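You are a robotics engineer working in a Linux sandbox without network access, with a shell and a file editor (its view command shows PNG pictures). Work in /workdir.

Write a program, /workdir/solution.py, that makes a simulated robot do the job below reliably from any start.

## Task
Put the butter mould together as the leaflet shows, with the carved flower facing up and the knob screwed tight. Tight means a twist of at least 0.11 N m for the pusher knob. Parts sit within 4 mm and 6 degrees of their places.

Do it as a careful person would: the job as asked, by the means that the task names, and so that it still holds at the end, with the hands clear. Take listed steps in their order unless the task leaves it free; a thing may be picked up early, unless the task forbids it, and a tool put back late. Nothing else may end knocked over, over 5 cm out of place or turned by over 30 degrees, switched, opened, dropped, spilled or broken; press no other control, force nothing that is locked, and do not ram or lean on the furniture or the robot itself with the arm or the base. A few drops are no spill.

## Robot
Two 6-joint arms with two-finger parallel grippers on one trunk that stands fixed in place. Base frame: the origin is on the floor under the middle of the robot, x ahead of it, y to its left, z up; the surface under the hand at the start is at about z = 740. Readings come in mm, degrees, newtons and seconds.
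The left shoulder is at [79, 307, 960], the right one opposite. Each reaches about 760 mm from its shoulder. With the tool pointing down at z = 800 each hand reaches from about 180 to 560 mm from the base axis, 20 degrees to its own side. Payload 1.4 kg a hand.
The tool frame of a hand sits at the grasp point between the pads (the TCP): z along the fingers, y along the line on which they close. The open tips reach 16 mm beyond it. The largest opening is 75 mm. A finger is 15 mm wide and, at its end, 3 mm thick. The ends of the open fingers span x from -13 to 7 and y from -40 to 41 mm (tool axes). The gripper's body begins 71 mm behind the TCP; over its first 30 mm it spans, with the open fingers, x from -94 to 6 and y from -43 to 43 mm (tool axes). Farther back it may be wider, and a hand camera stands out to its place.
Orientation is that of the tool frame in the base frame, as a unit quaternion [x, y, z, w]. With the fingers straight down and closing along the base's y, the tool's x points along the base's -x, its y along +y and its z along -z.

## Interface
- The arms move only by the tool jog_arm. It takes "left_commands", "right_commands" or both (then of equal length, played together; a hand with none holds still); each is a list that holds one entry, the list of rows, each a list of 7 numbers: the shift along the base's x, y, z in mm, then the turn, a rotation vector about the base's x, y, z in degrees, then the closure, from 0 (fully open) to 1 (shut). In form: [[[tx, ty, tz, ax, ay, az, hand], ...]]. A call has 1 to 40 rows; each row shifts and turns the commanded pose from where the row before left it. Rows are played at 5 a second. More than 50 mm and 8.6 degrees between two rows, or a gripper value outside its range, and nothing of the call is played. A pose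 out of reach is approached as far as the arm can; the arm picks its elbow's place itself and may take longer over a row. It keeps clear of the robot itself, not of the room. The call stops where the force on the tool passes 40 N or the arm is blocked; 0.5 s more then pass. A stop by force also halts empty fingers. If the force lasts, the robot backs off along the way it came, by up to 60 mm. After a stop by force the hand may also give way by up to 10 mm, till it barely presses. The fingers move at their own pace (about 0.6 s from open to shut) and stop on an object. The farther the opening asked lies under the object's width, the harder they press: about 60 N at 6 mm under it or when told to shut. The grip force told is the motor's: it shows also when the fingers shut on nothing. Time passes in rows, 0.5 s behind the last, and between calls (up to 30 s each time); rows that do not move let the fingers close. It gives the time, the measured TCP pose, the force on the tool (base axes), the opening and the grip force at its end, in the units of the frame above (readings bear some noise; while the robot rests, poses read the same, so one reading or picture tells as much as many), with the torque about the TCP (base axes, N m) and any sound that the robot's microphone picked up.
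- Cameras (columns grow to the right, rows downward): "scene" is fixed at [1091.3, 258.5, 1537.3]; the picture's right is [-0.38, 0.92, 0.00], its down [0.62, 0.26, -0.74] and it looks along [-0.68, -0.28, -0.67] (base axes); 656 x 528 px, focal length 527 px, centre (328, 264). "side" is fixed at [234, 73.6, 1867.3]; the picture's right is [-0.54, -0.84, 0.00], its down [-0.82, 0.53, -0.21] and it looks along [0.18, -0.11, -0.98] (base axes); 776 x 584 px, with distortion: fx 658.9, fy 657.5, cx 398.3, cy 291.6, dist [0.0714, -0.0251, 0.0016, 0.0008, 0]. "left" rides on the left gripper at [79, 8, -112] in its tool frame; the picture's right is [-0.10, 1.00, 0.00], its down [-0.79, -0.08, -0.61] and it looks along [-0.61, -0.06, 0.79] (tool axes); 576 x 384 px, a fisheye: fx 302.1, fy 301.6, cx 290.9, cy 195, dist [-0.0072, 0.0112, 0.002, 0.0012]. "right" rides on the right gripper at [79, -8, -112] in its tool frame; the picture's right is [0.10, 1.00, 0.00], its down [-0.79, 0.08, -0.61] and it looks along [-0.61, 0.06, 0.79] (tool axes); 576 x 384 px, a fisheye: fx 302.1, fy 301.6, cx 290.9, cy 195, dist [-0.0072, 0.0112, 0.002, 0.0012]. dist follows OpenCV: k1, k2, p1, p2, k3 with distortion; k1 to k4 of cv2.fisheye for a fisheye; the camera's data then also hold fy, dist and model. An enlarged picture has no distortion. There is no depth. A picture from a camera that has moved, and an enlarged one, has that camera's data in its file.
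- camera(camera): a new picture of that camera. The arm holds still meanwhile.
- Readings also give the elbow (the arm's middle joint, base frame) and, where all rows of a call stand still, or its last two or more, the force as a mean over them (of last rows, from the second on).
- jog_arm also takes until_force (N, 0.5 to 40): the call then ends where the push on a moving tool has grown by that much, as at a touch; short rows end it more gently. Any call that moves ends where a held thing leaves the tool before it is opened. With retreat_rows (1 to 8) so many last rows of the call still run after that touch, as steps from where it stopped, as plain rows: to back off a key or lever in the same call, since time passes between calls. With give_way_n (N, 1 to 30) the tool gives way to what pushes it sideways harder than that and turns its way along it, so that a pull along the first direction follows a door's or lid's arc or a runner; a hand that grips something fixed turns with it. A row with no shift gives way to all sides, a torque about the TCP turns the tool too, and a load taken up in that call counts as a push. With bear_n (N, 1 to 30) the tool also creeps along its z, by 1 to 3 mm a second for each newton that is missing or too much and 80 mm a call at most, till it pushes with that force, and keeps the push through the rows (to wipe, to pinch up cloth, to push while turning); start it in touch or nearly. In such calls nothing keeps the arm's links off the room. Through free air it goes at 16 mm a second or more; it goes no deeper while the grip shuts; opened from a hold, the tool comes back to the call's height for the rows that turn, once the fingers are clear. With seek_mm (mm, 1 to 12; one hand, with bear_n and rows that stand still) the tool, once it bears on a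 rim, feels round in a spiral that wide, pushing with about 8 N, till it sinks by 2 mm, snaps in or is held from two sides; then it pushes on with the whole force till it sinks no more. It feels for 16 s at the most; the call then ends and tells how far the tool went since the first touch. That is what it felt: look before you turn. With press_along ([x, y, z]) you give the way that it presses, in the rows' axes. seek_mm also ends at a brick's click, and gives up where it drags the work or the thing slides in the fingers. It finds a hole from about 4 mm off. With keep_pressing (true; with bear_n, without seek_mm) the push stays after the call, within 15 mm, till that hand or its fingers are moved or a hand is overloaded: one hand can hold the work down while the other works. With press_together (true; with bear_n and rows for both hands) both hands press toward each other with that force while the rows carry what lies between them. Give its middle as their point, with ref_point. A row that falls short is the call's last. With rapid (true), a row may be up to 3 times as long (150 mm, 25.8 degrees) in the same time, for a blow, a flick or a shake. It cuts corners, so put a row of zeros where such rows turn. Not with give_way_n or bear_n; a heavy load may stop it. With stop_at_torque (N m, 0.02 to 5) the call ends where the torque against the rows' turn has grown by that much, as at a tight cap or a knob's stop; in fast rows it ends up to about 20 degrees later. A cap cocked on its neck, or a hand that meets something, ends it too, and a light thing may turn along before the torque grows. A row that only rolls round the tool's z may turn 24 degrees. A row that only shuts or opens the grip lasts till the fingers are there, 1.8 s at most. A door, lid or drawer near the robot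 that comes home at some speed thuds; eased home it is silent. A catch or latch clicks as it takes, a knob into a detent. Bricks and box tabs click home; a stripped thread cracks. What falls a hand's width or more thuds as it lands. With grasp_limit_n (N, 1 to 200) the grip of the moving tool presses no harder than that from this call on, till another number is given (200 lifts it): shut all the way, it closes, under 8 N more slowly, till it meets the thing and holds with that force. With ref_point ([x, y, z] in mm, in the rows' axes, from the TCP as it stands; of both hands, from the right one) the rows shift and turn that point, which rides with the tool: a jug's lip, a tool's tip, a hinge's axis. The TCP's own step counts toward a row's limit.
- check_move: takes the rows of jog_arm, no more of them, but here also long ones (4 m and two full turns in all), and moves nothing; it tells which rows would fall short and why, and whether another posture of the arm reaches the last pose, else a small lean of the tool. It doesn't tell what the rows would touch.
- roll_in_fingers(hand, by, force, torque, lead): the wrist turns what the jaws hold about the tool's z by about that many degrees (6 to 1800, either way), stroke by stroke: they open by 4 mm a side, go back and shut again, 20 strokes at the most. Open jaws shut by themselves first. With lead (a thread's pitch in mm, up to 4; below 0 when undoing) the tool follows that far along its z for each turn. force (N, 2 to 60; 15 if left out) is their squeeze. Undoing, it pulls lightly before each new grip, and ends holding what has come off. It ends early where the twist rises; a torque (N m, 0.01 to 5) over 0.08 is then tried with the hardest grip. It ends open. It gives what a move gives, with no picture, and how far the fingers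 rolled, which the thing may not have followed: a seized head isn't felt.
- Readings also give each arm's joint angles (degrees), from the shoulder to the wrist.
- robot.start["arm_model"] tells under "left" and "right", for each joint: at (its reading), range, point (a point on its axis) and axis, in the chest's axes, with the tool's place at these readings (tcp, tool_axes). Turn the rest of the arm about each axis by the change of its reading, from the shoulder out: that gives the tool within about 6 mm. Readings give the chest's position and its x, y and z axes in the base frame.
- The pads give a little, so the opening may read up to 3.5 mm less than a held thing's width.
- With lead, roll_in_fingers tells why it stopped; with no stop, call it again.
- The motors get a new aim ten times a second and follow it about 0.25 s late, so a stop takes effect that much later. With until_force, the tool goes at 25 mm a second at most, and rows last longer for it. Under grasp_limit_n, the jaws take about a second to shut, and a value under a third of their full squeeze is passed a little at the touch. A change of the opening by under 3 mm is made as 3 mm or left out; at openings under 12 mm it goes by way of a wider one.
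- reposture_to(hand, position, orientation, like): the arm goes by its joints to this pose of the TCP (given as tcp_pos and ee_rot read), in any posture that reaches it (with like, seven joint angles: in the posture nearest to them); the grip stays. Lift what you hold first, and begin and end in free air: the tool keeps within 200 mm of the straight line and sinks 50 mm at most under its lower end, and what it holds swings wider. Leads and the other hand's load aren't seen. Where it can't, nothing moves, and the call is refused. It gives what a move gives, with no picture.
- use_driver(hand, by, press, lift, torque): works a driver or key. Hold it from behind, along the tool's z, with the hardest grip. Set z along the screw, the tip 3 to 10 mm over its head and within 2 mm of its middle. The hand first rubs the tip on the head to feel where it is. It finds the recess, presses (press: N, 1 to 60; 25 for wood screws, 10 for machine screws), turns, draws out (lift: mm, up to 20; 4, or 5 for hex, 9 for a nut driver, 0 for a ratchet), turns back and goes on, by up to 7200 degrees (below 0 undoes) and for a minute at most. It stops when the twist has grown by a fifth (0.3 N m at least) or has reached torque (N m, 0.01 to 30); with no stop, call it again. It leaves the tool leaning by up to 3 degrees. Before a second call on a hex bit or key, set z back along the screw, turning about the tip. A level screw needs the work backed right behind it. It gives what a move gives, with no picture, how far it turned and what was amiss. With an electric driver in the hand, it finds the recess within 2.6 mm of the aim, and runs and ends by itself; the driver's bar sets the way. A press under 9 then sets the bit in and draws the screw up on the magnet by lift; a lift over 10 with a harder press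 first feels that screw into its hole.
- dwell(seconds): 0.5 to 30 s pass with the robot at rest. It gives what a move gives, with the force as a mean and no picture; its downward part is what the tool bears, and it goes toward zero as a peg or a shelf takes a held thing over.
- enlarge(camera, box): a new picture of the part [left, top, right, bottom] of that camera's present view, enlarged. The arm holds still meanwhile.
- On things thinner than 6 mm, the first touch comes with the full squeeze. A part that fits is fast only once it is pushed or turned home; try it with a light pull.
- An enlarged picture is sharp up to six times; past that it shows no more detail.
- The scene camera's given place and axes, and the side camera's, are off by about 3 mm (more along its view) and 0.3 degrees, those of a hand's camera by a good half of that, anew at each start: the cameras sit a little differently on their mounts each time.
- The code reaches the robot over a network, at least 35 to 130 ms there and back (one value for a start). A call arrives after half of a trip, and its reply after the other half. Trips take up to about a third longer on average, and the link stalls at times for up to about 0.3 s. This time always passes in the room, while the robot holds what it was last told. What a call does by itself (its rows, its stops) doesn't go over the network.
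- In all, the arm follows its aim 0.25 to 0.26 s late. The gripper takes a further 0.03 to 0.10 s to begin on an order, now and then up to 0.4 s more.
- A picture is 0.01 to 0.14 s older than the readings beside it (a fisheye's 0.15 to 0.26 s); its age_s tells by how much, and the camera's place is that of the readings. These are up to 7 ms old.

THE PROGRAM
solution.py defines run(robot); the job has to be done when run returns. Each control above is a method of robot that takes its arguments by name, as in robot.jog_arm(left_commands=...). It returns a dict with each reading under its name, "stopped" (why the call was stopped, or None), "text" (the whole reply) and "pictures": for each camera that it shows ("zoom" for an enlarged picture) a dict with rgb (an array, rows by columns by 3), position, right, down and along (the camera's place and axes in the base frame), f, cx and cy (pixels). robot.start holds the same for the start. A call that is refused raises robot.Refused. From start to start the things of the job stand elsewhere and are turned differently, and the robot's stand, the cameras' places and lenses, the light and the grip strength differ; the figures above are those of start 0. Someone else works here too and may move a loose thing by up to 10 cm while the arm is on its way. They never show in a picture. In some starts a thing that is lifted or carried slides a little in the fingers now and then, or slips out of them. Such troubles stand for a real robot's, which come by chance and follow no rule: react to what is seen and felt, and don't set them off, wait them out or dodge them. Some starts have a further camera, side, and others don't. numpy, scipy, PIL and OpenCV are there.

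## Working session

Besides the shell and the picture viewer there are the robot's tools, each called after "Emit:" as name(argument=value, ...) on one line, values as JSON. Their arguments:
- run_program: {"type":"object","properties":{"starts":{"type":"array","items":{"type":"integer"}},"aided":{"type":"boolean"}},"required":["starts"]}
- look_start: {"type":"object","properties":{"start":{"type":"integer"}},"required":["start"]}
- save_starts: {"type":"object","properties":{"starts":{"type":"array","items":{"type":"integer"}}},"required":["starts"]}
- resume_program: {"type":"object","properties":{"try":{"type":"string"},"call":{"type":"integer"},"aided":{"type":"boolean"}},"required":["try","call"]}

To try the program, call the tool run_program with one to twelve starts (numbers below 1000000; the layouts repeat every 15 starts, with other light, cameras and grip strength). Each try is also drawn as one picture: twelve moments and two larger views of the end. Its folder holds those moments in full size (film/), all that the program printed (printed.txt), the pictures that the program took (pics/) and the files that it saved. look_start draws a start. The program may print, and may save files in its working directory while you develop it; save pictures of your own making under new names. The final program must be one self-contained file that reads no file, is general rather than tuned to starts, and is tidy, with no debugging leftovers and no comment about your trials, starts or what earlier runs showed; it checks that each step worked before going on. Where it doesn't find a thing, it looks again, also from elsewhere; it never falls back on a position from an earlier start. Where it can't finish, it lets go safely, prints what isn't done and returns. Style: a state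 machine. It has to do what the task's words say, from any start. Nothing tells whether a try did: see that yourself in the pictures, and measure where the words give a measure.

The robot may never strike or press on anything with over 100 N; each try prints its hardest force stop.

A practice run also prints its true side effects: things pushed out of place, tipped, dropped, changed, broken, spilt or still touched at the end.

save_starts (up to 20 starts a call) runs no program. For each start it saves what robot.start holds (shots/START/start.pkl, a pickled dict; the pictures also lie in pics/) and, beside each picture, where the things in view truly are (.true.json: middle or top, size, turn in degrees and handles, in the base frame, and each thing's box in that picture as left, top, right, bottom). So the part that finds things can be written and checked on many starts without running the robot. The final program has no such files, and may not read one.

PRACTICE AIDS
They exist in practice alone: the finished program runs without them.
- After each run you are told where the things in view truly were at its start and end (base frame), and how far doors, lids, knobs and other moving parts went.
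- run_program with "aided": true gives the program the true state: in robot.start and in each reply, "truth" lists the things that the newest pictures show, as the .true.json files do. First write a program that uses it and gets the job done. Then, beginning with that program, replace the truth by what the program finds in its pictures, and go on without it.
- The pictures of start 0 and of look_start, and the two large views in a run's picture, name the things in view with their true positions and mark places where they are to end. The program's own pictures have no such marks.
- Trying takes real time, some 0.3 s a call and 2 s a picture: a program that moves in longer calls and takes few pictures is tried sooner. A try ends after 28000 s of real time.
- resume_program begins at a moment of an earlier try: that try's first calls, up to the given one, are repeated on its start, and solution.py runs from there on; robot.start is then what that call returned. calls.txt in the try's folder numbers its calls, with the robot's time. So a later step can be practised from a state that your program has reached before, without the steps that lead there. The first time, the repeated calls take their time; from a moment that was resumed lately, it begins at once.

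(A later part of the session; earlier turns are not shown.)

```bash
cd /workdir; cat src/a_geom.py src/b_kin.py src/c_shapes.py src/d_parts.py
```

```text
from collections import Counter
from contextlib import suppress
from functools import cache, cached_property, partial
from itertools import islice, product, takewhile

import cv2
import numpy as np
from scipy.optimize import linprog
from scipy.spatial import ConvexHull
from scipy.spatial.transform import Rotation


# ---------------------------------------------------------------- rigid motions (mm, degrees)

def vec(*values):
    return np.array(values, float)


def unit(v):
    return v / np.maximum(np.linalg.norm(v, axis=-1, keepdims=True), 1e-12)


def rot(degrees):
    """Rotation matrix of a rotation vector."""
    return cv2.Rodrigues(np.radians(np.asarray(degrees, float)))[0]


def turn_of(R):
    """Rotation vector of a rotation matrix."""
    return np.degrees(Rotation.from_matrix(R).as_rotvec())


def frame(p=(0, 0, 0), R=None):
    T = np.eye(4)
    T[:3, 3] = p
    if R is not None:
        T[:3, :3] = R
    return T


def flat(x, y, z, yaw=0.0):
    return frame((x, y, z), rot((0, 0, yaw)))


def spin(rx, ry, rz):
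    return frame(R=rot((rx, ry, rz)))


def inv(T):
    return frame(-T[:3, :3].T @ T[:3, 3], T[:3, :3].T)


def apply(T, points):
    return np.asarray(points, float) @ T[:3, :3].T + T[:3, 3]


def raised(T, dz):
    return frame((0, 0, dz)) @ T


def nudged(T, step):
    """T shifted by step[:3] and turned about its own origin by step[3:], in the parent's axes."""
    return frame(T[:3, 3] + step[:3], rot(step[3:]) @ T[:3, :3])


def offset(A, B):
    """The step that nudges B into A."""
    return np.r_[A[:3, 3] - B[:3, 3], turn_of(A[:3, :3] @ B[:3, :3].T)]


def straight(A, B, pace):
    """Poses on the straight way from A to B, about pace mm apart."""
    way = offset(B, A)
    count = int(np.ceil(max(np.linalg.norm(way[:3]), 5 * np.linalg.norm(way[3:]), 1e-9) / pace))
    return [nudged(A, way * (k + 1) / count) for k in range(count)]


def yaw_of(T):
    return np.degrees(np.arctan2(T[1, 0], T[0, 0]))


def tilt_of(T):
    return np.degrees(np.arccos(np.clip(T[2, 2], -1, 1)))


def wrap(angle, period=360.0):
    return (angle + period / 2) % period - period / 2


DOWN = spin(0, 180, 0)


# ---------------------------------------------------------------- arm kinematics

class Linkage:
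    """Closed-form kinematics of one arm: a swivel, three pitch joints, a yaw and a roll."""

    def __init__(self, model, chest):
        keep = [0, 1, 3, 4, 5, 6]
        self.at = np.array(model['at'], float)[keep]
        self.range = np.array(model['range'], float)[keep]
        self.points = apply(chest, np.array(model['point'], float)[keep])
        self.axes = unit(np.array(model['axis'], float)[keep] @ chest[:3, :3].T)
        u, _, vt = np.linalg.svd(np.array(model['tool_axes'], float).T)
        self.tool = chest @ frame(model['tcp'], u @ vt)
        P, A = self.points, self.axes
        t = np.linalg.lstsq(np.c_[A[4], -A[5]], P[5] - P[4], rcond=None)[0]
        wrist = P[4] + t[0] * A[4]
        outward = np.cross(A[1], (0, 0, 1))
        self.foot = np.r_[P[0, :2], P[1, 2]]
        self.stub = (P[1] - P[0]) @ outward
        links = [P[2] - P[1], P[3] - P[2], wrist - P[3]]
        self.lengths = [np.linalg.norm(v) for v in links]
        self.bend = np.degrees(np.arctan2(links[1] @ outward, links[1][2])) - self.at[1] - self.at[2]
        self.wrist = apply(inv(self.tool), wrist)
        self.sense = np.sign(A[0, 2])

    def forward(self, q):
        """Tool pose, and each joint's point and axis, at these joint angles."""
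        T = np.eye(4)
        points, axes = [], []
        for p, a, change in zip(self.points, self.axes, q - self.at):
            points.append(apply(T, p))
            axes.append(T[:3, :3] @ a)
            R = rot(a * change)
            T = T @ frame(p - R @ p, R)
        return T @ self.tool, np.array(points), np.array(axes)

    def inverse(self, T):
        """Joint angles for a tool pose, and the degrees left to the nearest limit (below 0: unreachable)."""
        w = apply(T, self.wrist) - self.foot
        swivel = np.arctan2(w[1], w[0])
        outward, across = vec(np.cos(swivel), np.sin(swivel), 0), vec(-np.sin(swivel), np.cos(swivel), 0)
        z = T[:3, 2]
        pitch = np.arctan2(z @ outward, z[2]) % (2 * np.pi)
        yaw = np.arccos(np.clip(self.sense * z @ across, -1, 1))
        back = unit(np.cross(across, z))
        roll = np.arctan2(-(T[:3, 1] @ back), T[:3, 0] @ back)
        a, b, c = self.lengths
        r, h = w @ outward - self.stub - c * np.sin(pitch), w[2] - c * np.cos(pitch)
        span = np.hypot(r, h)
        elbow = np.arccos(np.clip((span ** 2 - a * a - b * b) / (2 * a * b), -1, 1))
        shoulder = np.arctan2(r, h) - np.arctan2(b * np.sin(elbow), a + b * np.cos(elbow))
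        q = np.degrees([self.sense * swivel, shoulder, elbow, pitch - shoulder - elbow, yaw, self.sense * roll])
        q[2] -= self.bend
        q[3] += self.bend
        room = min((q - self.range[:, 0]).min(), (self.range[:, 1] - q).min(), 0.5 * (a + b - span))
        return q, room


# ---------------------------------------------------------------- shapes

UP = vec(0, 0, 1)


class Solid:
    """A convex body."""

    def __init__(self, corners):
        self.corners = np.asarray(corners, float)
        planes = ConvexHull(self.corners).equations
        self.planes = planes[np.unique(planes.round(3), axis=0, return_index=True)[1]]
        self.middle = (self.corners.min(0) + self.corners.max(0)) / 2
        self.radius = np.linalg.norm(self.corners - self.middle, axis=1).max()

    def blocks(self, eye, points):
        """Which of the points this body hides from an eye outside it."""
        rays = points - eye
        share = np.clip(rays @ (self.middle - eye) / (rays * rays).sum(1), 0, 1)
        near = np.flatnonzero(np.linalg.norm(eye + rays * share[:, None] - self.middle, axis=1) < self.radius)
        hidden = np.zeros(len(points), bool)
        if len(near):
            start = self.planes[:, :3] @ eye + self.planes[:, 3]
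            rate = rays[near] @ self.planes[:, :3].T
            t = -start / np.where(np.abs(rate) < 1e-9, 1e-9, rate)
            enter = np.where(rate < 0, t, 0).max(1)
            leave = np.where(rate < 0, 1, t).min(1)
            hidden[near] = (enter > 0) & (enter < np.minimum(leave, 1))
        return hidden

    def distance(self, points):
        """A lower bound of each point's distance, below 0 inside."""
        return (points @ self.planes[:, :3].T + self.planes[:, 3]).max(1)


class Rod:
    """A row of balls along a line: a rough stand-in for an arm's link."""

    def __init__(self, a, b, girth):
        length = np.linalg.norm(b - a)
        self.centres, self.girth = np.linspace(a, b, 2 + int(length / girth)), girth
        self.middle, self.radius = (a + b) / 2, length / 2 + girth

    def blocks(self, eye, points):
        rays = points - eye
        share = np.clip(rays @ (self.centres - eye).T / (rays * rays).sum(1)[:, None], 0, 1)
        gaps = eye + rays[:, None] * share[..., None] - self.centres
        return (np.linalg.norm(gaps, axis=2) < self.girth).any(1)

    def distance(self, points):
        return np.linalg.norm(points[:, None] - self.centres, axis=2).min(1) - self.girth


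def block(xs, ys, zs):
    return Solid([(x, y, z) for x in xs for y in ys for z in zs])


def compass(count):
    angles = np.arange(count) * 2 * np.pi / count
    return np.c_[np.cos(angles), np.sin(angles), np.zeros(count)]


class Shape:
    """What a thing looks like (edges, outlines of turned parts, face colours) and the room it takes."""

    PITCH = 3.0

    def __init__(self):
        self.edges = np.zeros((0, 14))      # point, tangent, the two faces' normals, rounding, weight
        self.turned = np.zeros((0, 7))      # axis x, axis y, radius, z, outward and upward normal, weight
        self.skin = np.zeros((0, 6))        # point, normal
        self.solids = []

    def _edge(self, points, tangents, first, second, rounding, weight):
        columns = [np.broadcast_to(c, (len(points), 3)) for c in (points, tangents, first, second)]
        self.edges = np.vstack([self.edges, np.c_[tuple(columns + [np.tile((rounding, weight), (len(points), 1))])]])

    def line(self, a, b, first, second, rounding=0.0, weight=1.0):
        length = np.linalg.norm(b - a)
        margin = min(1.0 + rounding, length / 2) / length
        shares = np.linspace(margin, 1 - margin, max(2, round(length / self.PITCH)))
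        self._edge(a + shares[:, None] * (b - a), unit(b - a), first, second, rounding, weight)

    def ring(self, centre, radii, normal=UP, yaw=0.0, count=16, weight=1.0):
        """An ellipse on a level face: a hole's mouth or a carving."""
        c, R = compass(count), rot((0, 0, yaw))
        tangents = unit(np.c_[-c[:, 1] * radii[0], c[:, 0] * radii[1], c[:, 2]]) @ R.T
        self._edge(centre + (c * (*radii, 0)) @ R.T, tangents, normal, normal, 0.0, weight)

    def prism(self, outline, height, rounding=0.0):
        """Edges of an upright prism with an anticlockwise outline."""
        corners = np.c_[np.array(outline, float), np.zeros(len(outline))]
        normals = np.cross(unit(np.roll(corners, -1, 0) - corners), UP)
        for k, (a, n) in enumerate(zip(corners, normals)):
            b, before = corners[(k + 1) % len(corners)], normals[k - 1]
            self.line(a + height * UP, b + height * UP, UP, n, rounding)
            self.line(a, b, -UP, n, rounding, 0.5)
            if np.cross(before, n)[2] > 0:
                self.line(a, a + height * UP, before, n, rounding)

    def slab(self, length, width, height, rounding=0.0):
        x, y = length / 2, width / 2
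        self.prism([(-x, -y), (x, -y), (x, y), (-x, y)], height, rounding)
        self.filled((-x, x), (-y, y), (0, height))

    def bevelled_slab(self, length, width, height, bevel):
        half, corners = vec(length, width, 0) / 2, []
        for out in compass(4).round():
            along = np.cross(UP, out) * (half - bevel)
            faces = [-UP, unit(out - UP), out, unit(out + UP), UP]
            for k, (inset, z) in enumerate([(bevel, 0), (0, bevel), (0, height - bevel), (bevel, height)]):
                middle = out * (half - inset) + z * UP
                corners += [middle - along, middle + along]
                self.line(*corners[-2:], *faces[k:k + 2], 0.01, 1.0 if k > 1 else 0.5)
        self.filled((-half[0], half[0]), (-half[1], half[1]), (0, height))
        self.solids[-1] = Solid(corners)

    def filled(self, xs, ys, zs):
        self.solids.append(block(xs, ys, zs))
        spans = np.array([xs, ys, zs], float)
        ticks = [np.linspace(lo + 2, hi - 2, max(2, round((hi - lo) / 9))) for lo, hi in spans]
        for axis in range(3):
            for end in (0, 1):
                grid = [spans[axis, end:end + 1] if k == axis else ticks[k] for k in range(3)]
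                points = np.stack(np.meshgrid(*grid), -1).reshape(-1, 3)
                normals = np.tile(np.eye(3)[axis] * (2 * end - 1), (len(points), 1))
                self.skin = np.vstack([self.skin, np.c_[points, normals]])

    def lathe(self, x, y, profile, rims=(), bends=(), weight=1.0, wooden=True):
        """A convex turned body. profile: (radius, z) going up; rims and bends: its sharp and its soft corners."""
        profile = np.array(profile, float)
        steps = np.diff(profile, axis=0)
        normals = unit(np.c_[steps[:, 1], -steps[:, 0]])
        for start, step, normal in zip(profile, steps, normals):
            count = max(1, round(np.linalg.norm(step) / self.PITCH))
            for share in (np.arange(count) + 0.5) / count:
                self.turned = np.vstack([self.turned, (x, y, *(start + share * step), *normal, weight)])
        normals = np.vstack([(0, -1), normals, (0, 1)])
        for k in (*rims, *bends):
            radius, z = profile[k]
            c = compass(max(14, round(2.5 * radius)))
            faces = [c * normals[j, 0] + UP * normals[j, 1] for j in (k, k + 1)]
            self._edge((x, y, z) + radius * c, np.cross(UP, c), *faces, 0.01 * (k in bends), weight * (1.0 if k else 0.5))
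        c = compass(12)
        self.solids.append(Solid(np.vstack([(x, y, z) + radius * c for radius, z in profile])))
        if wooden:
            for (radius, z), (out, up) in zip((profile[1:] + profile[:-1]) / 2, normals[1:-1]):
                self.skin = np.vstack([self.skin, np.c_[(x, y, z) + radius * c, c * out + UP * up]])
            self.skin = np.vstack([self.skin, np.c_[(x, y, profile[-1, 1]) + 0.7 * profile[-1, 0] * c, 0 * c + UP]])

    def contour(self, eye):
        """The edge points that face the eye: places, tangents, weights and places just off the surface."""
        e = self.edges
        place, tangent, first, second = e[:, 0:3], e[:, 3:6], e[:, 6:9], e[:, 9:12]
        sight = unit(eye - place)
        a, b = (first * sight).sum(1), (second * sight).sum(1)
        between = unit(first + second)
        grazing = unit(np.cross(tangent, sight))
        grazing *= np.sign((grazing * between).sum(1))[:, None]
        crease = np.minimum(a, b) > 0
        facing = np.where(crease[:, None], between, grazing)
        place = place + e[:, 12:13] * (facing - first - second)
        weight = e[:, 13] * np.where(crease & (e[:, 12] > 0), 0.3, 1.0)
        weight = weight * (np.linalg.norm(np.cross(tangent, sight), axis=1) > 0.15)
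        seen = (np.maximum(a, b) > 0.02) & (weight > 0)
        found = [(place[seen], tangent[seen], weight[seen], (e[:, 0:3] + 0.3 * between)[seen])]
        t = self.turned
        if len(t):
            away = eye[:2] - t[:, :2]
            cosine = (t[:, 4] * t[:, 2] - t[:, 5] * (eye[2] - t[:, 3])) / (t[:, 4] * np.hypot(*away.T) + 1e-9)
            ok = np.abs(cosine) < 0.97
            t, bearing, swing = t[ok], np.arctan2(away[ok, 1], away[ok, 0]), np.arccos(cosine[ok])
            for angle in (bearing - swing, bearing + swing):
                out = np.c_[np.cos(angle), np.sin(angle), 0 * angle]
                place = t[:, [0, 1, 3]] + t[:, 2:3] * out
                normal = out * t[:, 4:5] + UP * t[:, 5:6]
                found.append((place, unit(np.cross(normal, eye - place)), t[:, 6], place + 0.3 * normal))
        return [np.concatenate(column) for column in zip(*found)]


# ---------------------------------------------------------------- the mould's parts and the gripper

TABLE = 740.0
MAT = vec(295, 295, 9)
DECK, RIM, POST_TOP = 20.0, 80.0, 101.0     # heights of the base board, the mould's walls and its posts
LIGHT, DARK, GREEN = range(3)


class Kind:
    """One sort of part. Its frame has the origin in the middle of its underside and x along its length."""

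    def __init__(self, name, size, colour=LIGHT, period=180.0):
        self.name, self.size, self.colour = name, vec(*size), colour
        self.period = period                # it looks the same after this turn about z
        self.shape = Shape()
        self.seats = []                     # where parts of this kind belong, in the base board's frame
        self.entry = 0.0                    # how far over its seat it first meets what guides it
        self.slack = 1.0                    # how far off it may be there
        self.play = 0.5                     # how far off it may sit

    @cached_property
    def corners(self):
        return np.vstack([solid.corners for solid in self.shape.solids])

    @cached_property
    def points(self):
        return hull_points(self.shape.solids, 6.0)

    def twins(self, pose):
        """The poses in which the part looks the same."""
        return [pose @ spin(0, 0, yaw) for yaw in np.arange(0, 360, self.period or 30)]

    def lying(self, turn):
        """The pose in which the part, turned so, lies on the origin."""
        corners = apply(turn, self.corners)
        return frame(-(corners.min(0) + corners.max(0)) / 2 * (1, 1, 0) - corners[:, 2].min() * UP) @ turn


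def base_kind():
    kind = Kind('base board', (200, 120, POST_TOP))
    kind.shape.bevelled_slab(200, 120.2, DECK, 2.0)
    for x in (-1, 1):
        kind.shape.lathe(35 * x, 0, [(4, DECK), (4, 23.5), (2.6, 26)], rims=(0, 2))
        for y in (-1, 1):
            kind.shape.lathe(80 * x, 36 * y, [(4, DECK), (4, 98.8), (2.6, 101.3)], rims=(0, 2))
    return kind


def plate_kind():
    kind = Kind('flower plate', (107, 53, 18))
    kind.shape.slab(*kind.size)
    kind.shape.ring(18 * UP, (3.75, 3.75), count=8)
    for k, way in enumerate(compass(8)):
        kind.shape.ring(18 * UP + 13.5 * way, (7.1, 3.2), yaw=45 * k, count=10)
    for x in (-1, 1):
        for y in (-1, 1):
            kind.shape.ring(vec(37 * x, 9 * y, 18), (11, 4), yaw=28 * x * y, count=14)
    kind.seats, kind.entry, kind.slack, kind.play = [flat(0, 0, DECK)], 6.0, 1.4, 0.8
    return kind


def side_kind():
    kind = Kind('side board', (188, 16, 60), period=360.0)
    near, far = 54.8, 68.3
    grooved = [(94, 8), (far, 8), (far, 3), (near, 3), (near, 8)]
    kind.shape.prism([(-94, -8), (94, -8)] + grooved + [(-x, y) for x, y in grooved[::-1]], 59.8, 0.5)
    kind.shape.filled((-94, 94), (-8, 3), (0, 60))
    for xs in ((-94, -far), (-near, near), (far, 94)):
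        kind.shape.filled(xs, (3, 8), (0, 60))
    for x in (-80, 80):
        kind.shape.ring(vec(x, 0, 60), (4.55, 4.55))
    kind.seats, kind.entry = [flat(0, -36, DECK), flat(0, 36, DECK, 180)], POST_TOP - DECK
    return kind


def end_kind():
    kind = Kind('end board', (65, 12, 60), colour=DARK)
    kind.shape.slab(64.4, 12.2, 59.5, 1.7)
    kind.seats, kind.entry, kind.slack = [flat(x, 0, DECK, 90) for x in (-61.5, 61.5)], RIM - DECK, 0.7
    return kind


def tie_kind():
    kind = Kind('tie bar', (104, 18, 14), colour=DARK)
    kind.shape.slab(103.8, 17.8, 13.8, 0.6)
    for x in (-36, 36):
        kind.shape.ring(vec(x, 0, 14), (4.6, 4.6))
    kind.seats, kind.entry = [flat(x, 0, RIM, 90) for x in (-80, 80)], POST_TOP - RIM
    return kind


def pusher_kind():
    kind = Kind('pusher', (107, 53, 72))
    kind.shape.slab(107.2, 53.2, 14.5, 1.5)
    kind.shape.lathe(0, 0, [(11, 14), (11, 61)], rims=(0, 1))
    kind.shape.lathe(0, 0, [(4, 61), (4, 70.8), (3, 71.8)], rims=(0, 2), wooden=False)
    kind.seats, kind.entry, kind.play = [flat(0, 0, 38)], RIM - 38, 1.3
    return kind


def knob_kind():
    kind = Kind('knob', (42, 42, 36), colour=DARK, period=0.0)
    kind.shape.lathe(0, 0, [(12, 0), (12, 13)], rims=(0,))
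    kind.shape.lathe(0, 0, [(12, 13), (19.5, 16), (21, 20), (21, 29), (18, 34), (6, 36)], bends=(1, 2, 3, 4))
    kind.seats, kind.entry, kind.slack, kind.play = [flat(0, 0, 99.3)], 10.5, 0.7, 1.3
    return kind


def mat_kind():
    kind = Kind('mat', MAT, colour=GREEN, period=90.0)
    kind.shape.slab(*MAT)
    return kind


BASE, PLATE, SIDE, END, TIE, PUSHER, KNOB, MATS = (
    make() for make in (base_kind, plate_kind, side_kind, end_kind, tie_kind, pusher_kind, knob_kind, mat_kind))
LEAFLET = [PLATE, SIDE, SIDE, END, END, TIE, TIE, PUSHER, KNOB]
BOARDS = (SIDE, END, TIE)                   # these topple easily, and look the same upside down

WIDEST = 75.0
PAD = vec(-1, 0, 6)                         # the middle of the grip, in the tool frame
FINGER = [(16, -8, 3), (0, -20, 6), (-13, -30, 8.5), (-20, -36, 11.5), (-40, -58, 20), (-55, -96, 25), (-66, -96, 25)]
FINGER_FRONT = 7.0                          # FINGER: z, x of the back edge, thickness (tool frame)


def finger_shape(side):
    """The finger on the tool's +y or -y side, with its inner face at y = 0."""
    shape = Shape()
    levels = np.array([[(x, y, z) for x in (FINGER_FRONT, back) for y in (0, side * thick)]
                       for z, back, thick in FINGER], float)
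    shape.solids = [Solid(np.vstack(pair)) for pair in zip(levels, levels[1:])]
    return shape


def palm_shape():
    shape = Shape()
    shape.solids = [block((-98, 8), (-43, 43), (-88, -64)), block((-98, -15), (-30, 30), (-140, -88)),
                    block((-120, 32), (-60, 60), (-200, -140)), block((-15, 70), (-14, 14), (-130, -118)),
                    block((68, 102), (-25, 25), (-139, -105))]
    return shape


def hull_points(solids, pitch):
    """Points all over the surfaces of convex bodies, about pitch apart."""
    points = []
    for solid in solids:
        for a, b, c in solid.corners[ConvexHull(solid.corners).simplices]:
            n = int(np.ceil(2 * max(np.linalg.norm(v) for v in (b - a, c - b, a - c)) / pitch))
            i, j = np.nonzero(np.add.outer(np.arange(n + 1), np.arange(n + 1)) <= n)
            points.append(a + np.outer(i, b - a) / n + np.outer(j, c - a) / n)
    points = np.vstack([solid.corners for solid in solids] + points)
    first = np.unique(np.floor(points / pitch), axis=0, return_index=True)[1]
    return np.vstack([solid.corners for solid in solids] + [points[first]])


FINGERS = {side: finger_shape(side) for side in (-1, 1)}
PALM = palm_shape()
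FINGER_POINTS = {side: hull_points(shape.solids, 5.0) for side, shape in FINGERS.items()}
PALM_POINTS = hull_points(PALM.solids, 14.0)


def hand_points(opening):
    """Points all over the gripper, in the tool frame."""
    return np.vstack([points + (0, side * opening / 2, 0) for side, points in FINGER_POINTS.items()] + [PALM_POINTS])
```

```bash
cd /workdir; cat src/e_fit.py src/e_search.py
```

```text
# ---------------------------------------------------------------- estimating poses from pictures

class Numbers:
    """Plain unknown numbers."""

    def __init__(self, count):
        self.value = np.zeros(count)

    @staticmethod
    def moved(value, step):
        return value + step


class Node:
    """An unknown pose in its parent's frame (the base frame if there is none), with or without a shape."""

    moved = staticmethod(nudged)

    def __init__(self, value, parent=None, shape=None):
        self.value, self.parent, self.shape = value, parent, shape

    @property
    def pose(self):
        return self.parent.pose @ self.value if self.parent else self.value

    def lineage(self):
        return [self] + (self.parent.lineage() if self.parent else [])

    def leverage(self, points, directions):
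        """How far points of this node move along the directions for each of its six steps."""
        axes = self.parent.pose[:3, :3] if self.parent else np.eye(3)
        return np.c_[directions @ axes, np.radians(np.cross(points - self.pose[:3, 3], directions)) @ axes]


class Belief:
    """All unknowns with their joint covariance: an extended Kalman filter. Doubts are standard deviations."""

    def __init__(self):
        self.unknowns, self.cov = [], np.zeros((0, 0))

    def add(self, unknown, doubt):
        unknown.slot = slice(len(self.cov), len(self.cov) + len(doubt))
        self.unknowns.append(unknown)
        self.cov = np.pad(self.cov, (0, len(doubt)))
        self.loosen(unknown, doubt)
        return unknown

    def loosen(self, unknown, doubt):
        """Add a doubt for each of its numbers, or a matrix of doubts: one column for each way it may have moved."""
        ways = doubt if np.ndim(doubt) == 2 else np.diag(doubt)
        self.cov[unknown.slot, unknown.slot] += ways @ ways.T

    def derive(self, unknown, doubt, terms=()):
        """From now on this unknown's error is a sum of (other unknown, matrix) terms, plus fresh doubt."""
        F = np.zeros((len(doubt), len(self.cov)))
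        for other, matrix in terms:
            F[:, other.slot] += matrix
        rows = F @ self.cov
        self.cov[unknown.slot], self.cov[:, unknown.slot] = rows, rows.T
        self.cov[unknown.slot, unknown.slot] = rows @ F.T
        self.loosen(unknown, doubt)

    def doubt(self, unknown):
        return np.sqrt(np.diag(self.cov)[unknown.slot])

    def save(self):
        return [unknown.value for unknown in self.unknowns], self.cov.copy()

    def restore(self, saved):
        for unknown, value in zip(self.unknowns, saved[0]):
            unknown.value = value
        self.cov = saved[1].copy()

    def shift(self, saved, steps):
        """Set all unknowns to their saved values, moved by the steps."""
        for unknown, value in zip(self.unknowns, saved[0]):
            if steps[unknown.slot].any():
                unknown.value = unknown.moved(value, steps[unknown.slot])


def sample(image, uv):
    """Bilinear samples of an image at an array of pixel places."""
    grid = uv.astype(np.float32).reshape(len(uv), -1, 2)
    values = cv2.remap(image, grid, None, cv2.INTER_LINEAR, borderMode=cv2.BORDER_REPLICATE)
    return values.reshape(uv.shape[:-1] + image.shape[2:])


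def hidden(eye, points, nodes):
    """Which of the points the nodes hide from the eye."""
    mask = np.zeros(len(points), bool)
    for node in nodes if len(points) else ():
        back = inv(node.pose)
        own_eye, own_points = apply(back, eye), apply(back, points)
        for solid in node.shape.solids:
            mask |= solid.blocks(own_eye, own_points)
    return mask


class View:
    """A picture without distortion, the node of the camera that took it, and what may hide things in it."""

    BINS = 12

    def __init__(self, picture, camera):
        self.rgb = np.ascontiguousarray(picture['rgb'][..., :3]).astype(np.float32)
        self.f, self.centre = picture['f'], vec(picture['cx'], picture['cy']) - 0.5
        self.size = vec(self.rgb.shape[1], self.rgb.shape[0])
        self.camera, self.covers = camera, []
        self._tensors, self._layers = {}, {}

    def project(self, points):
        x = apply(inv(self.camera.pose), points)
        depth = np.maximum(x[..., 2:], 1.0)
        return x[..., :2] / depth * self.f + self.centre, depth[..., 0]

    def inside(self, uv, margin=3):
        return ((uv > margin) & (uv < self.size - 1 - margin)).all(-1)

    def hidden(self, points, owner):
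        return hidden(self.camera.pose[:3, 3], points, {owner, *self.covers})

    @cached_property
    def colours(self):
        """For each pixel, how well it suits light wood, dark wood and a mat (0 to 1), by its redness."""
        logs = np.log(cv2.GaussianBlur(self.rgb, (0, 0), 1.0) + 4)
        redness = logs[..., 0] - logs[..., 1]
        redness -= np.clip(np.percentile(redness[::4, ::4], 65), 0.15, 0.42)
        return np.dstack([np.interp(redness, *ramp) for ramp in (
            ((-0.24, -0.15, 0.12, 0.22), (0, 1, 1, 0)), ((-0.15, 0, 0.12), (0, 0.4, 1)), ((-0.22, -0.12), (1, 0)))])

    def tensor(self, blur):
        """Colour structure tensor (xx, xy, yy), and the local brightness."""
        if blur not in self._tensors:
            smooth = cv2.GaussianBlur(self.rgb, (0, 0), blur)
            gx, gy = (cv2.Sobel(smooth, cv2.CV_32F, *order, scale=1 / 8) for order in ((1, 0), (0, 1)))
            light = cv2.GaussianBlur(smooth.mean(2), (0, 0), 2 * blur)
            self._tensors[blur] = cv2.merge([(gx * gx).sum(2), (gx * gy).sum(2), (gy * gy).sum(2), light])
        return self._tensors[blur]

    def strength(self, uv, normals, blur):
        """Edge strength across the normals at these places (points x places x 2); about 1 at a faint edge."""
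        xx, xy, yy, light = np.moveaxis(sample(self.tensor(blur), uv), -1, 0)
        nx, ny = normals[:, :1], normals[:, 1:]
        across = np.maximum(xx * nx * nx + 2 * xy * nx * ny + yy * ny * ny, 0)
        along = np.maximum(xx + yy - across, 0)
        return np.maximum(np.sqrt(across) - np.sqrt(along), 0) * np.hypot(blur, 1.2) / (1.2 + 0.035 * light)

    def layers(self, cell):
        """For each direction of edge, a coarse map (a cell is so many pixels) of where there is one."""
        if cell not in self._layers:
            xx, xy, yy, light = cv2.split(self.tensor(1.0))
            size = np.sqrt(np.sqrt((xx - yy) ** 2 + 4 * xy ** 2)) * np.hypot(1.0, 1.2) / (1.2 + 0.035 * light)
            merit, heading = size ** 2 / (size ** 2 + 1.5), np.arctan2(2 * xy, xx - yy)
            maps = []
            for k in range(self.BINS):
                layer = merit * np.maximum(np.cos(heading - np.float32(2 * np.pi * k / self.BINS)), 0) ** 4
                layer = cv2.dilate(layer.astype(np.float32), np.ones((cell + 1, cell + 1), np.uint8))
                maps.append(cv2.GaussianBlur(layer[::cell, ::cell], (0, 0), 0.6))
            self._layers[cell] = np.array(maps)
        return self._layers[cell]


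class Trace:
    """The visible edge points of one node in one view."""

    def __init__(self, view, node):
        self.view, self.node = view, node
        T = node.pose
        places, tangents, weights, probes = node.shape.contour(apply(inv(T), view.camera.pose[:3, 3]))
        uv, depth = view.project(apply(T, places))
        ok = view.inside(uv) & (depth > 20)
        ok[ok] = ~view.hidden(apply(T, probes[ok]), node)
        self.places, self.weights, self.uv = places[ok], weights[ok], uv[ok]
        self.share = self.weights.sum() / weights.sum()
        along = unit(view.project(apply(T, (places + 0.2 * tangents)[ok]))[0] - self.uv)
        self.normals = np.c_[along[:, 1], -along[:, 0]]
        self.scale = view.f / depth[ok]     # pixels per mm

    def __len__(self):
        return len(self.places)

    def scan(self, reach, blur):
        """List the edges in the picture within reach pixels of each point."""
        step = max(0.5, blur / 2)
        offsets = np.arange(-np.ceil(reach / step) - 1, np.ceil(reach / step) + 2) * step
        line = self.uv[:, None] + offsets[:, None] * self.normals[:, None]
        aside = np.c_[-self.normals[:, 1], self.normals[:, 0]] * np.clip(0.4 * self.scale, 0.5, 2.0)[:, None]
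        s = sum(self.view.strength(line + k * aside[:, None], self.normals, blur) for k in (-1, 0, 1)) / 3
        left, mid, right = s[:, :-2], s[:, 1:-1], s[:, 2:]
        peak = (mid > left) & (mid >= right)
        bend = np.where(peak, left + right - 2 * mid, -1.0)
        self.found = offsets[1:-1] + step * np.where(peak, 0.5 * (left - right) / np.minimum(bend, -1e-9), 0)
        self.merit = np.where(peak, mid ** 2 / (mid ** 2 + 1.0), 0) * (mid > 0.4)

    def moved(self):
        """How many pixels each point has moved across its edge since the trace was made."""
        return ((self.view.project(apply(self.node.pose, self.places))[0] - self.uv) * self.normals).sum(1)

    def match(self, spread):
        """Each point's distance to its likeliest edge in pixels, and the weight that this deserves."""
        gaps = self.found - self.moved()[:, None]
        odds = self.merit * np.exp(-0.5 * (gaps / spread) ** 2)
        rows, best = np.arange(len(gaps)), odds.argmax(1)
        noise = 4.0 * (0.25 ** 2 + (0.12 * self.scale) ** 2 + (0.3 * spread) ** 2)
        return gaps[rows, best], odds[rows, best] / (odds.sum(1) + 0.25) * self.weights / noise

    def slopes(self, count):
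        """Pixels across the edge for a step of each of the belief's count numbers."""
        points = apply(self.node.pose, self.places)
        camera = self.view.camera.pose
        x = apply(inv(camera), points)
        pull = np.c_[self.normals, -(self.normals * x[:, :2]).sum(1) / x[:, 2]] * (self.view.f / x[:, 2:])
        pull = pull @ camera[:3, :3].T
        own, seer = set(self.node.lineage()), set(self.view.camera.lineage())
        J = np.zeros((len(self), count))
        for node in own ^ seer:
            J[:, node.slot] = node.leverage(points, pull) * (1 if node in own else -1)
        return J

    def hits(self):
        """For each point, how well it lies on an edge of the picture (0 to 1)."""
        slack = np.maximum(1.0, 0.3 * self.scale)[:, None]
        self.scan(3 * slack.max(), 1.0)
        return (self.merit * np.exp(-0.5 * (self.found / slack) ** 2)).max(1)


def traces_of(view, nodes):
    return [trace for trace in (Trace(view, node) for node in nodes) if len(trace) >= 4]


def balanced(traces):
    """The traces' weights, raised for edges of a rare direction: a board's short ends count like its long sides."""
    normals, weights = (np.concatenate([getattr(trace, name) for trace in traces]) for name in ('normals', 'weights'))
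    spread = normals.T @ (normals * weights[:, None]) / weights.sum() + 0.1 * np.eye(2)
    weights = weights * (np.linalg.solve(spread, normals.T).T * normals).sum(1)
    return weights / weights.sum()


def support(traces):
    """The share of the edge points that lie on edges of the picture."""
    return balanced(traces) @ np.concatenate([trace.hits() for trace in traces]) if traces else 0.0


def warp_slopes(trace, middle):
    """Pixels across the edge for a shift (two), a twist and a zoom about the middle."""
    arms, normals = trace.uv - middle, trace.normals
    return np.c_[normals, arms[:, 0] * normals[:, 1] - arms[:, 1] * normals[:, 0], (arms * normals).sum(1)]


def seek(belief, traces):
    """Slide, twist and zoom the traces over their picture as far as the belief allows.

    Returns the best few matches, each as a list of pairs: a trace, and the pixels to go across its edges.
    """
    if not traces:
        return []
    view = traces[0].view
    uv, normals = (np.concatenate([getattr(trace, name) for trace in traces]) for name in ('uv', 'normals'))
    middle = uv.mean(0)
    radius = np.linalg.norm(uv - middle, axis=1).max()
    warps = [warp_slopes(trace, middle) for trace in traces]
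    B = np.vstack(warps) / (1, 1, radius, radius)
    gain = np.linalg.solve(B.T @ B + np.eye(4), B.T) @ np.vstack([t.slopes(len(belief.cov)) for t in traces])
    spans = 3 * np.sqrt(np.einsum('ij,jk,ik->i', gain, belief.cov, gain))
    reach = min(spans[:2].max(), 260)
    if spans.max() < 2.5 * np.median(traces[0].scale):
        return []
    cell = max(2, int(np.ceil(reach / 22)))
    cells = int(np.ceil(reach / cell))
    pad = 2 * cells + 4
    layers = np.pad(view.layers(cell), ((0, 0), (pad, pad), (pad, pad)))
    windows = np.lib.stride_tricks.sliding_window_view(layers, (2 * cells + 1,) * 2, axis=(1, 2))
    every = max(1, len(uv) // 200)
    arms, weights = (uv - middle)[::every], balanced(traces)[::every]
    headings = np.arctan2(normals[::every, 1], normals[::every, 0])
    twists, zooms = (np.linspace(-1, 1, 2 * n + 1) * (n > 0) * min(span / radius, most)
                     for span, most in zip(spans[2:], (0.4, 0.15)) for n in [min(4, round(span / (2.5 * cell)))])
    matches = []
    for twist in twists:
        kinds = np.round((headings + twist) * view.BINS / np.pi).astype(int) % view.BINS
        for zoom in zooms:
            places = middle + arms @ np.array([[1 + zoom, twist], [-twist, 1 + zoom]])
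            corner = np.clip(np.round(places / cell).astype(int) + pad - cells, 0, np.array(windows.shape[2:0:-1]) - 1)
            scores = np.tensordot(weights, windows[kinds, corner[:, 1], corner[:, 0]], 1)
            for _ in range(3):
                row, column = np.unravel_index(scores.argmax(), scores.shape)
                matches.append((scores[row, column], vec((column - cells) * cell, (row - cells) * cell, twist, zoom)))
                scores[max(row - 2, 0):row + 3, max(column - 2, 0):column + 3] = 0
    matches.sort(key=lambda match: -match[0])
    best = []
    for score, warp in matches:
        if score > 0.8 * matches[0][0] and all(np.linalg.norm((warp - other)[:2]) > 2.5 * cell for other in best):
            best.append(warp)
    return [[(trace, slopes @ warp) for trace, slopes in zip(traces, warps)] for warp in best[:3]]


def fit(belief, views, nodes, hint=(), reaches=(2.5, 1.2, 0.6)):
    """Update the belief so that the nodes' edges lie on the pictures'. hint: matches of seek to start from.

    reaches: how many mm to search in each round. Returns the surprise: the update's size in doubts.
    """
    prior = belief.save()
    P, steps = prior[1], np.zeros(len(belief.cov))
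    pull, used, H = np.zeros(0), np.zeros(0, int), np.zeros((0, 0))

    def advance(traces, matches):
        J = np.vstack([trace.slopes(len(P)) for trace in traces])
        gaps, weights = (np.concatenate(column) for column in zip(*matches))
        used = np.flatnonzero(J.any(0))
        J = J[:, used]
        H = J.T @ (J * weights[:, None])
        pull = np.linalg.solve(np.eye(len(used)) + H @ P[np.ix_(used, used)], J.T @ (gaps * weights) + H @ steps[used])
        steps[:] = P[:, used] @ pull
        belief.shift(prior, steps)
        return pull, used, H

    for _ in range(2 if hint else 0):
        advance([t for t, _ in hint], [(goal - t.moved(), t.weights / (4 * t.scale) ** 2) for t, goal in hint])
    for reach in reaches:
        traces = [trace for view in views for trace in traces_of(view, nodes)]
        if not traces:
            break
        spreads = [max(0.9, reach * np.median(trace.scale)) for trace in traces]
        for trace, spread in zip(traces, spreads):
            trace.scan(2.5 * spread, 1.0 if spread < 5 else 2.0)
        for narrowing in (1.0, 0.85, 0.7):
            pull, used, H = advance(traces, [t.match(spread * narrowing) for t, spread in zip(traces, spreads)])
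    cov = P - P[:, used] @ np.linalg.solve(np.eye(len(used)) + H @ P[np.ix_(used, used)], H) @ P[used]
    belief.cov = (cov + cov.T) / 2
    return float(np.sqrt(max(pull @ steps[used], 0)))


# ---------------------------------------------------------------- searching the table

class Figure:
    """What a thing, with all that is fitted on it, shows from any side. members: (kind, pose) pairs."""

    def __init__(self, members):
        self.members, self._aspects = members, {}
        self.corners = np.vstack([apply(pose, kind.corners) for kind, pose in members])

    def _shown(self, eye, points):
        return ~np.any([solid.blocks(apply(inv(pose), eye), apply(inv(pose), points))
                        for kind, pose in self.members for solid in kind.shape.solids], axis=0)

    def aspect(self, eye):
        """A few edge points (place, tangent, weight) and surface points (place, colour) seen from about this side."""
        key = tuple(np.round(unit(eye) * 6).astype(int))
        if key not in self._aspects:
            eye, edges, skin = unit(eye) * 900, [], []
            for kind, pose in self.members:
                places, tangents, weights, probes = kind.shape.contour(apply(inv(pose), eye))
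                rows = np.c_[apply(pose, places), tangents @ pose[:3, :3].T, weights]
                edges.append(rows[self._shown(eye, apply(pose, probes))])
                points = apply(pose, kind.shape.skin[:, :3] + 0.5 * kind.shape.skin[:, 3:])
                skin.append(np.c_[points, np.full(len(points), kind.colour)][self._shown(eye, points)])
            edges, skin = np.vstack(edges), np.vstack(skin)
            self._aspects[key] = edges[::1 + len(edges) // 110], skin[::1 + len(skin) // 30]
        return self._aspects[key]


class Sweep:
    """A search of one view for shapes on a stretch of the table. quarry: the guises of each kind."""

    CELL, RISE, TILE, RIM = 3.0, 4.0, 40, 76            # mm, mm, cells, cells
    FLOOR = TABLE + MAT[2] / 2
    HEIGHTS = np.arange(0, 105, RISE)

    def __init__(self, view, low, high, quarry):
        self.view, self.camera_pose, self.low = view, view.camera.pose, np.asarray(low, float)
        self.counts = np.ceil((high - self.low) / self.CELL).astype(int)
        self.tiles = np.ceil(self.counts / self.TILE).astype(int)
        windows = np.lib.stride_tricks.sliding_window_view(self._volume(), (self.TILE,) * 2, axis=(2, 3))
        self.leads = {kind: [self._leads(windows, *guise) for guise in guises] for kind, guises in quarry.items()}

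    def _volume(self):
        """The view's edges and colours, laid out over the table at many heights."""
        view = self.view
        ticks = [lo + self.CELL * np.arange(-self.RIM, n * self.TILE + self.RIM) for lo, n in zip(self.low, self.tiles)]
        grid = np.stack(np.meshgrid(*ticks, [self.FLOOR], indexing='ij'), -1)[:, :, 0]
        cell = int(np.clip(round(2.2 * view.f / view.project(grid.mean((0, 1)))[1]), 1, 8))
        edges = view.layers(cell)
        maps = [*np.clip(edges - 0.6 * edges.mean(0), 0, 1), *cv2.split(view.colours[::cell, ::cell])]
        maps = [(255 * layer).astype(np.uint8) for layer in maps]
        volume = np.empty((len(self.HEIGHTS), len(maps), *grid.shape[:2]), np.uint8)
        for level, height in zip(volume, self.HEIGHTS):
            uv = (view.project(grid + height * UP)[0] / cell).astype(np.float32)
            level[:] = [cv2.remap(layer, uv, None, cv2.INTER_LINEAR, borderValue=50) for layer in maps]
        return volume

    def covers(self, place):
        return (np.abs(place - self.low - self.counts * self.CELL / 2) < self.counts * self.CELL / 2).all()

    def _mean(self, windows, places, layers, weights, tile):
        cells = np.round(places[:, :2] / self.CELL).astype(int) + self.RIM + self.TILE * tile
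        levels = np.clip(np.round(places[:, 2] / self.RISE).astype(int), 0, len(windows) - 1)
        return np.tensordot((weights / weights.sum() / 255).astype(np.float32), windows[(levels, layers, *cells.T)], 1)

    def _leads(self, windows, figure, rest, period, count=14):
        """The likeliest places of a figure that lies as rest says, turned about the upright: (score, pose)."""
        view, eye = self.view, self.camera_pose[:3, 3]
        radius = np.linalg.norm(apply(rest, figure.corners)[:, :2], axis=1).max()
        yaws = np.linspace(0, period, max(1, round(np.radians(period) * radius / 8)), endpoint=False)
        best = np.zeros((2, *(self.tiles * self.TILE)))
        for tile in map(np.array, np.ndindex(*self.tiles)):
            centre = np.r_[self.low + (tile + 0.5) * self.TILE * self.CELL, self.FLOOR]
            if not view.inside(view.project(centre)[0], -view.size.min() / 3):
                continue
            patch = best[(slice(None), *(slice(k * self.TILE, (k + 1) * self.TILE) for k in tile))]
            for yaw in yaws:
                T = spin(0, 0, yaw) @ rest
                edges, skin = figure.aspect(apply(inv(T), eye - centre))
                ends = apply(T, [edges[:, :3], edges[:, :3] + edges[:, 3:6]])
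                along = np.diff(view.project(ends + centre)[0], axis=0)[0]
                layers = np.round(np.arctan2(-along[:, 0], along[:, 1]) * view.BINS / np.pi).astype(int) % view.BINS
                tints = view.BINS + skin[:, 3].astype(int)
                colour = self._mean(windows, apply(T, skin[:, :3]), tints, np.ones(len(skin)), tile)
                score = self._mean(windows, ends[0], layers, edges[:, 6], tile) * (0.5 + 0.5 * colour)
                patch[1][score > patch[0]] = yaw
                np.maximum(patch[0], score, out=patch[0])
        scores, found = best[0, :self.counts[0], :self.counts[1]], []
        for _ in range(count):
            i, j = np.unravel_index(scores.argmax(), scores.shape)
            found.append((scores[i, j], flat(*(self.low + self.CELL * vec(i, j)), self.FLOOR, best[1, i, j]) @ rest))
            scores[max(i - 5, 0):i + 6, max(j - 5, 0):j + 6] = 0
        return found
```

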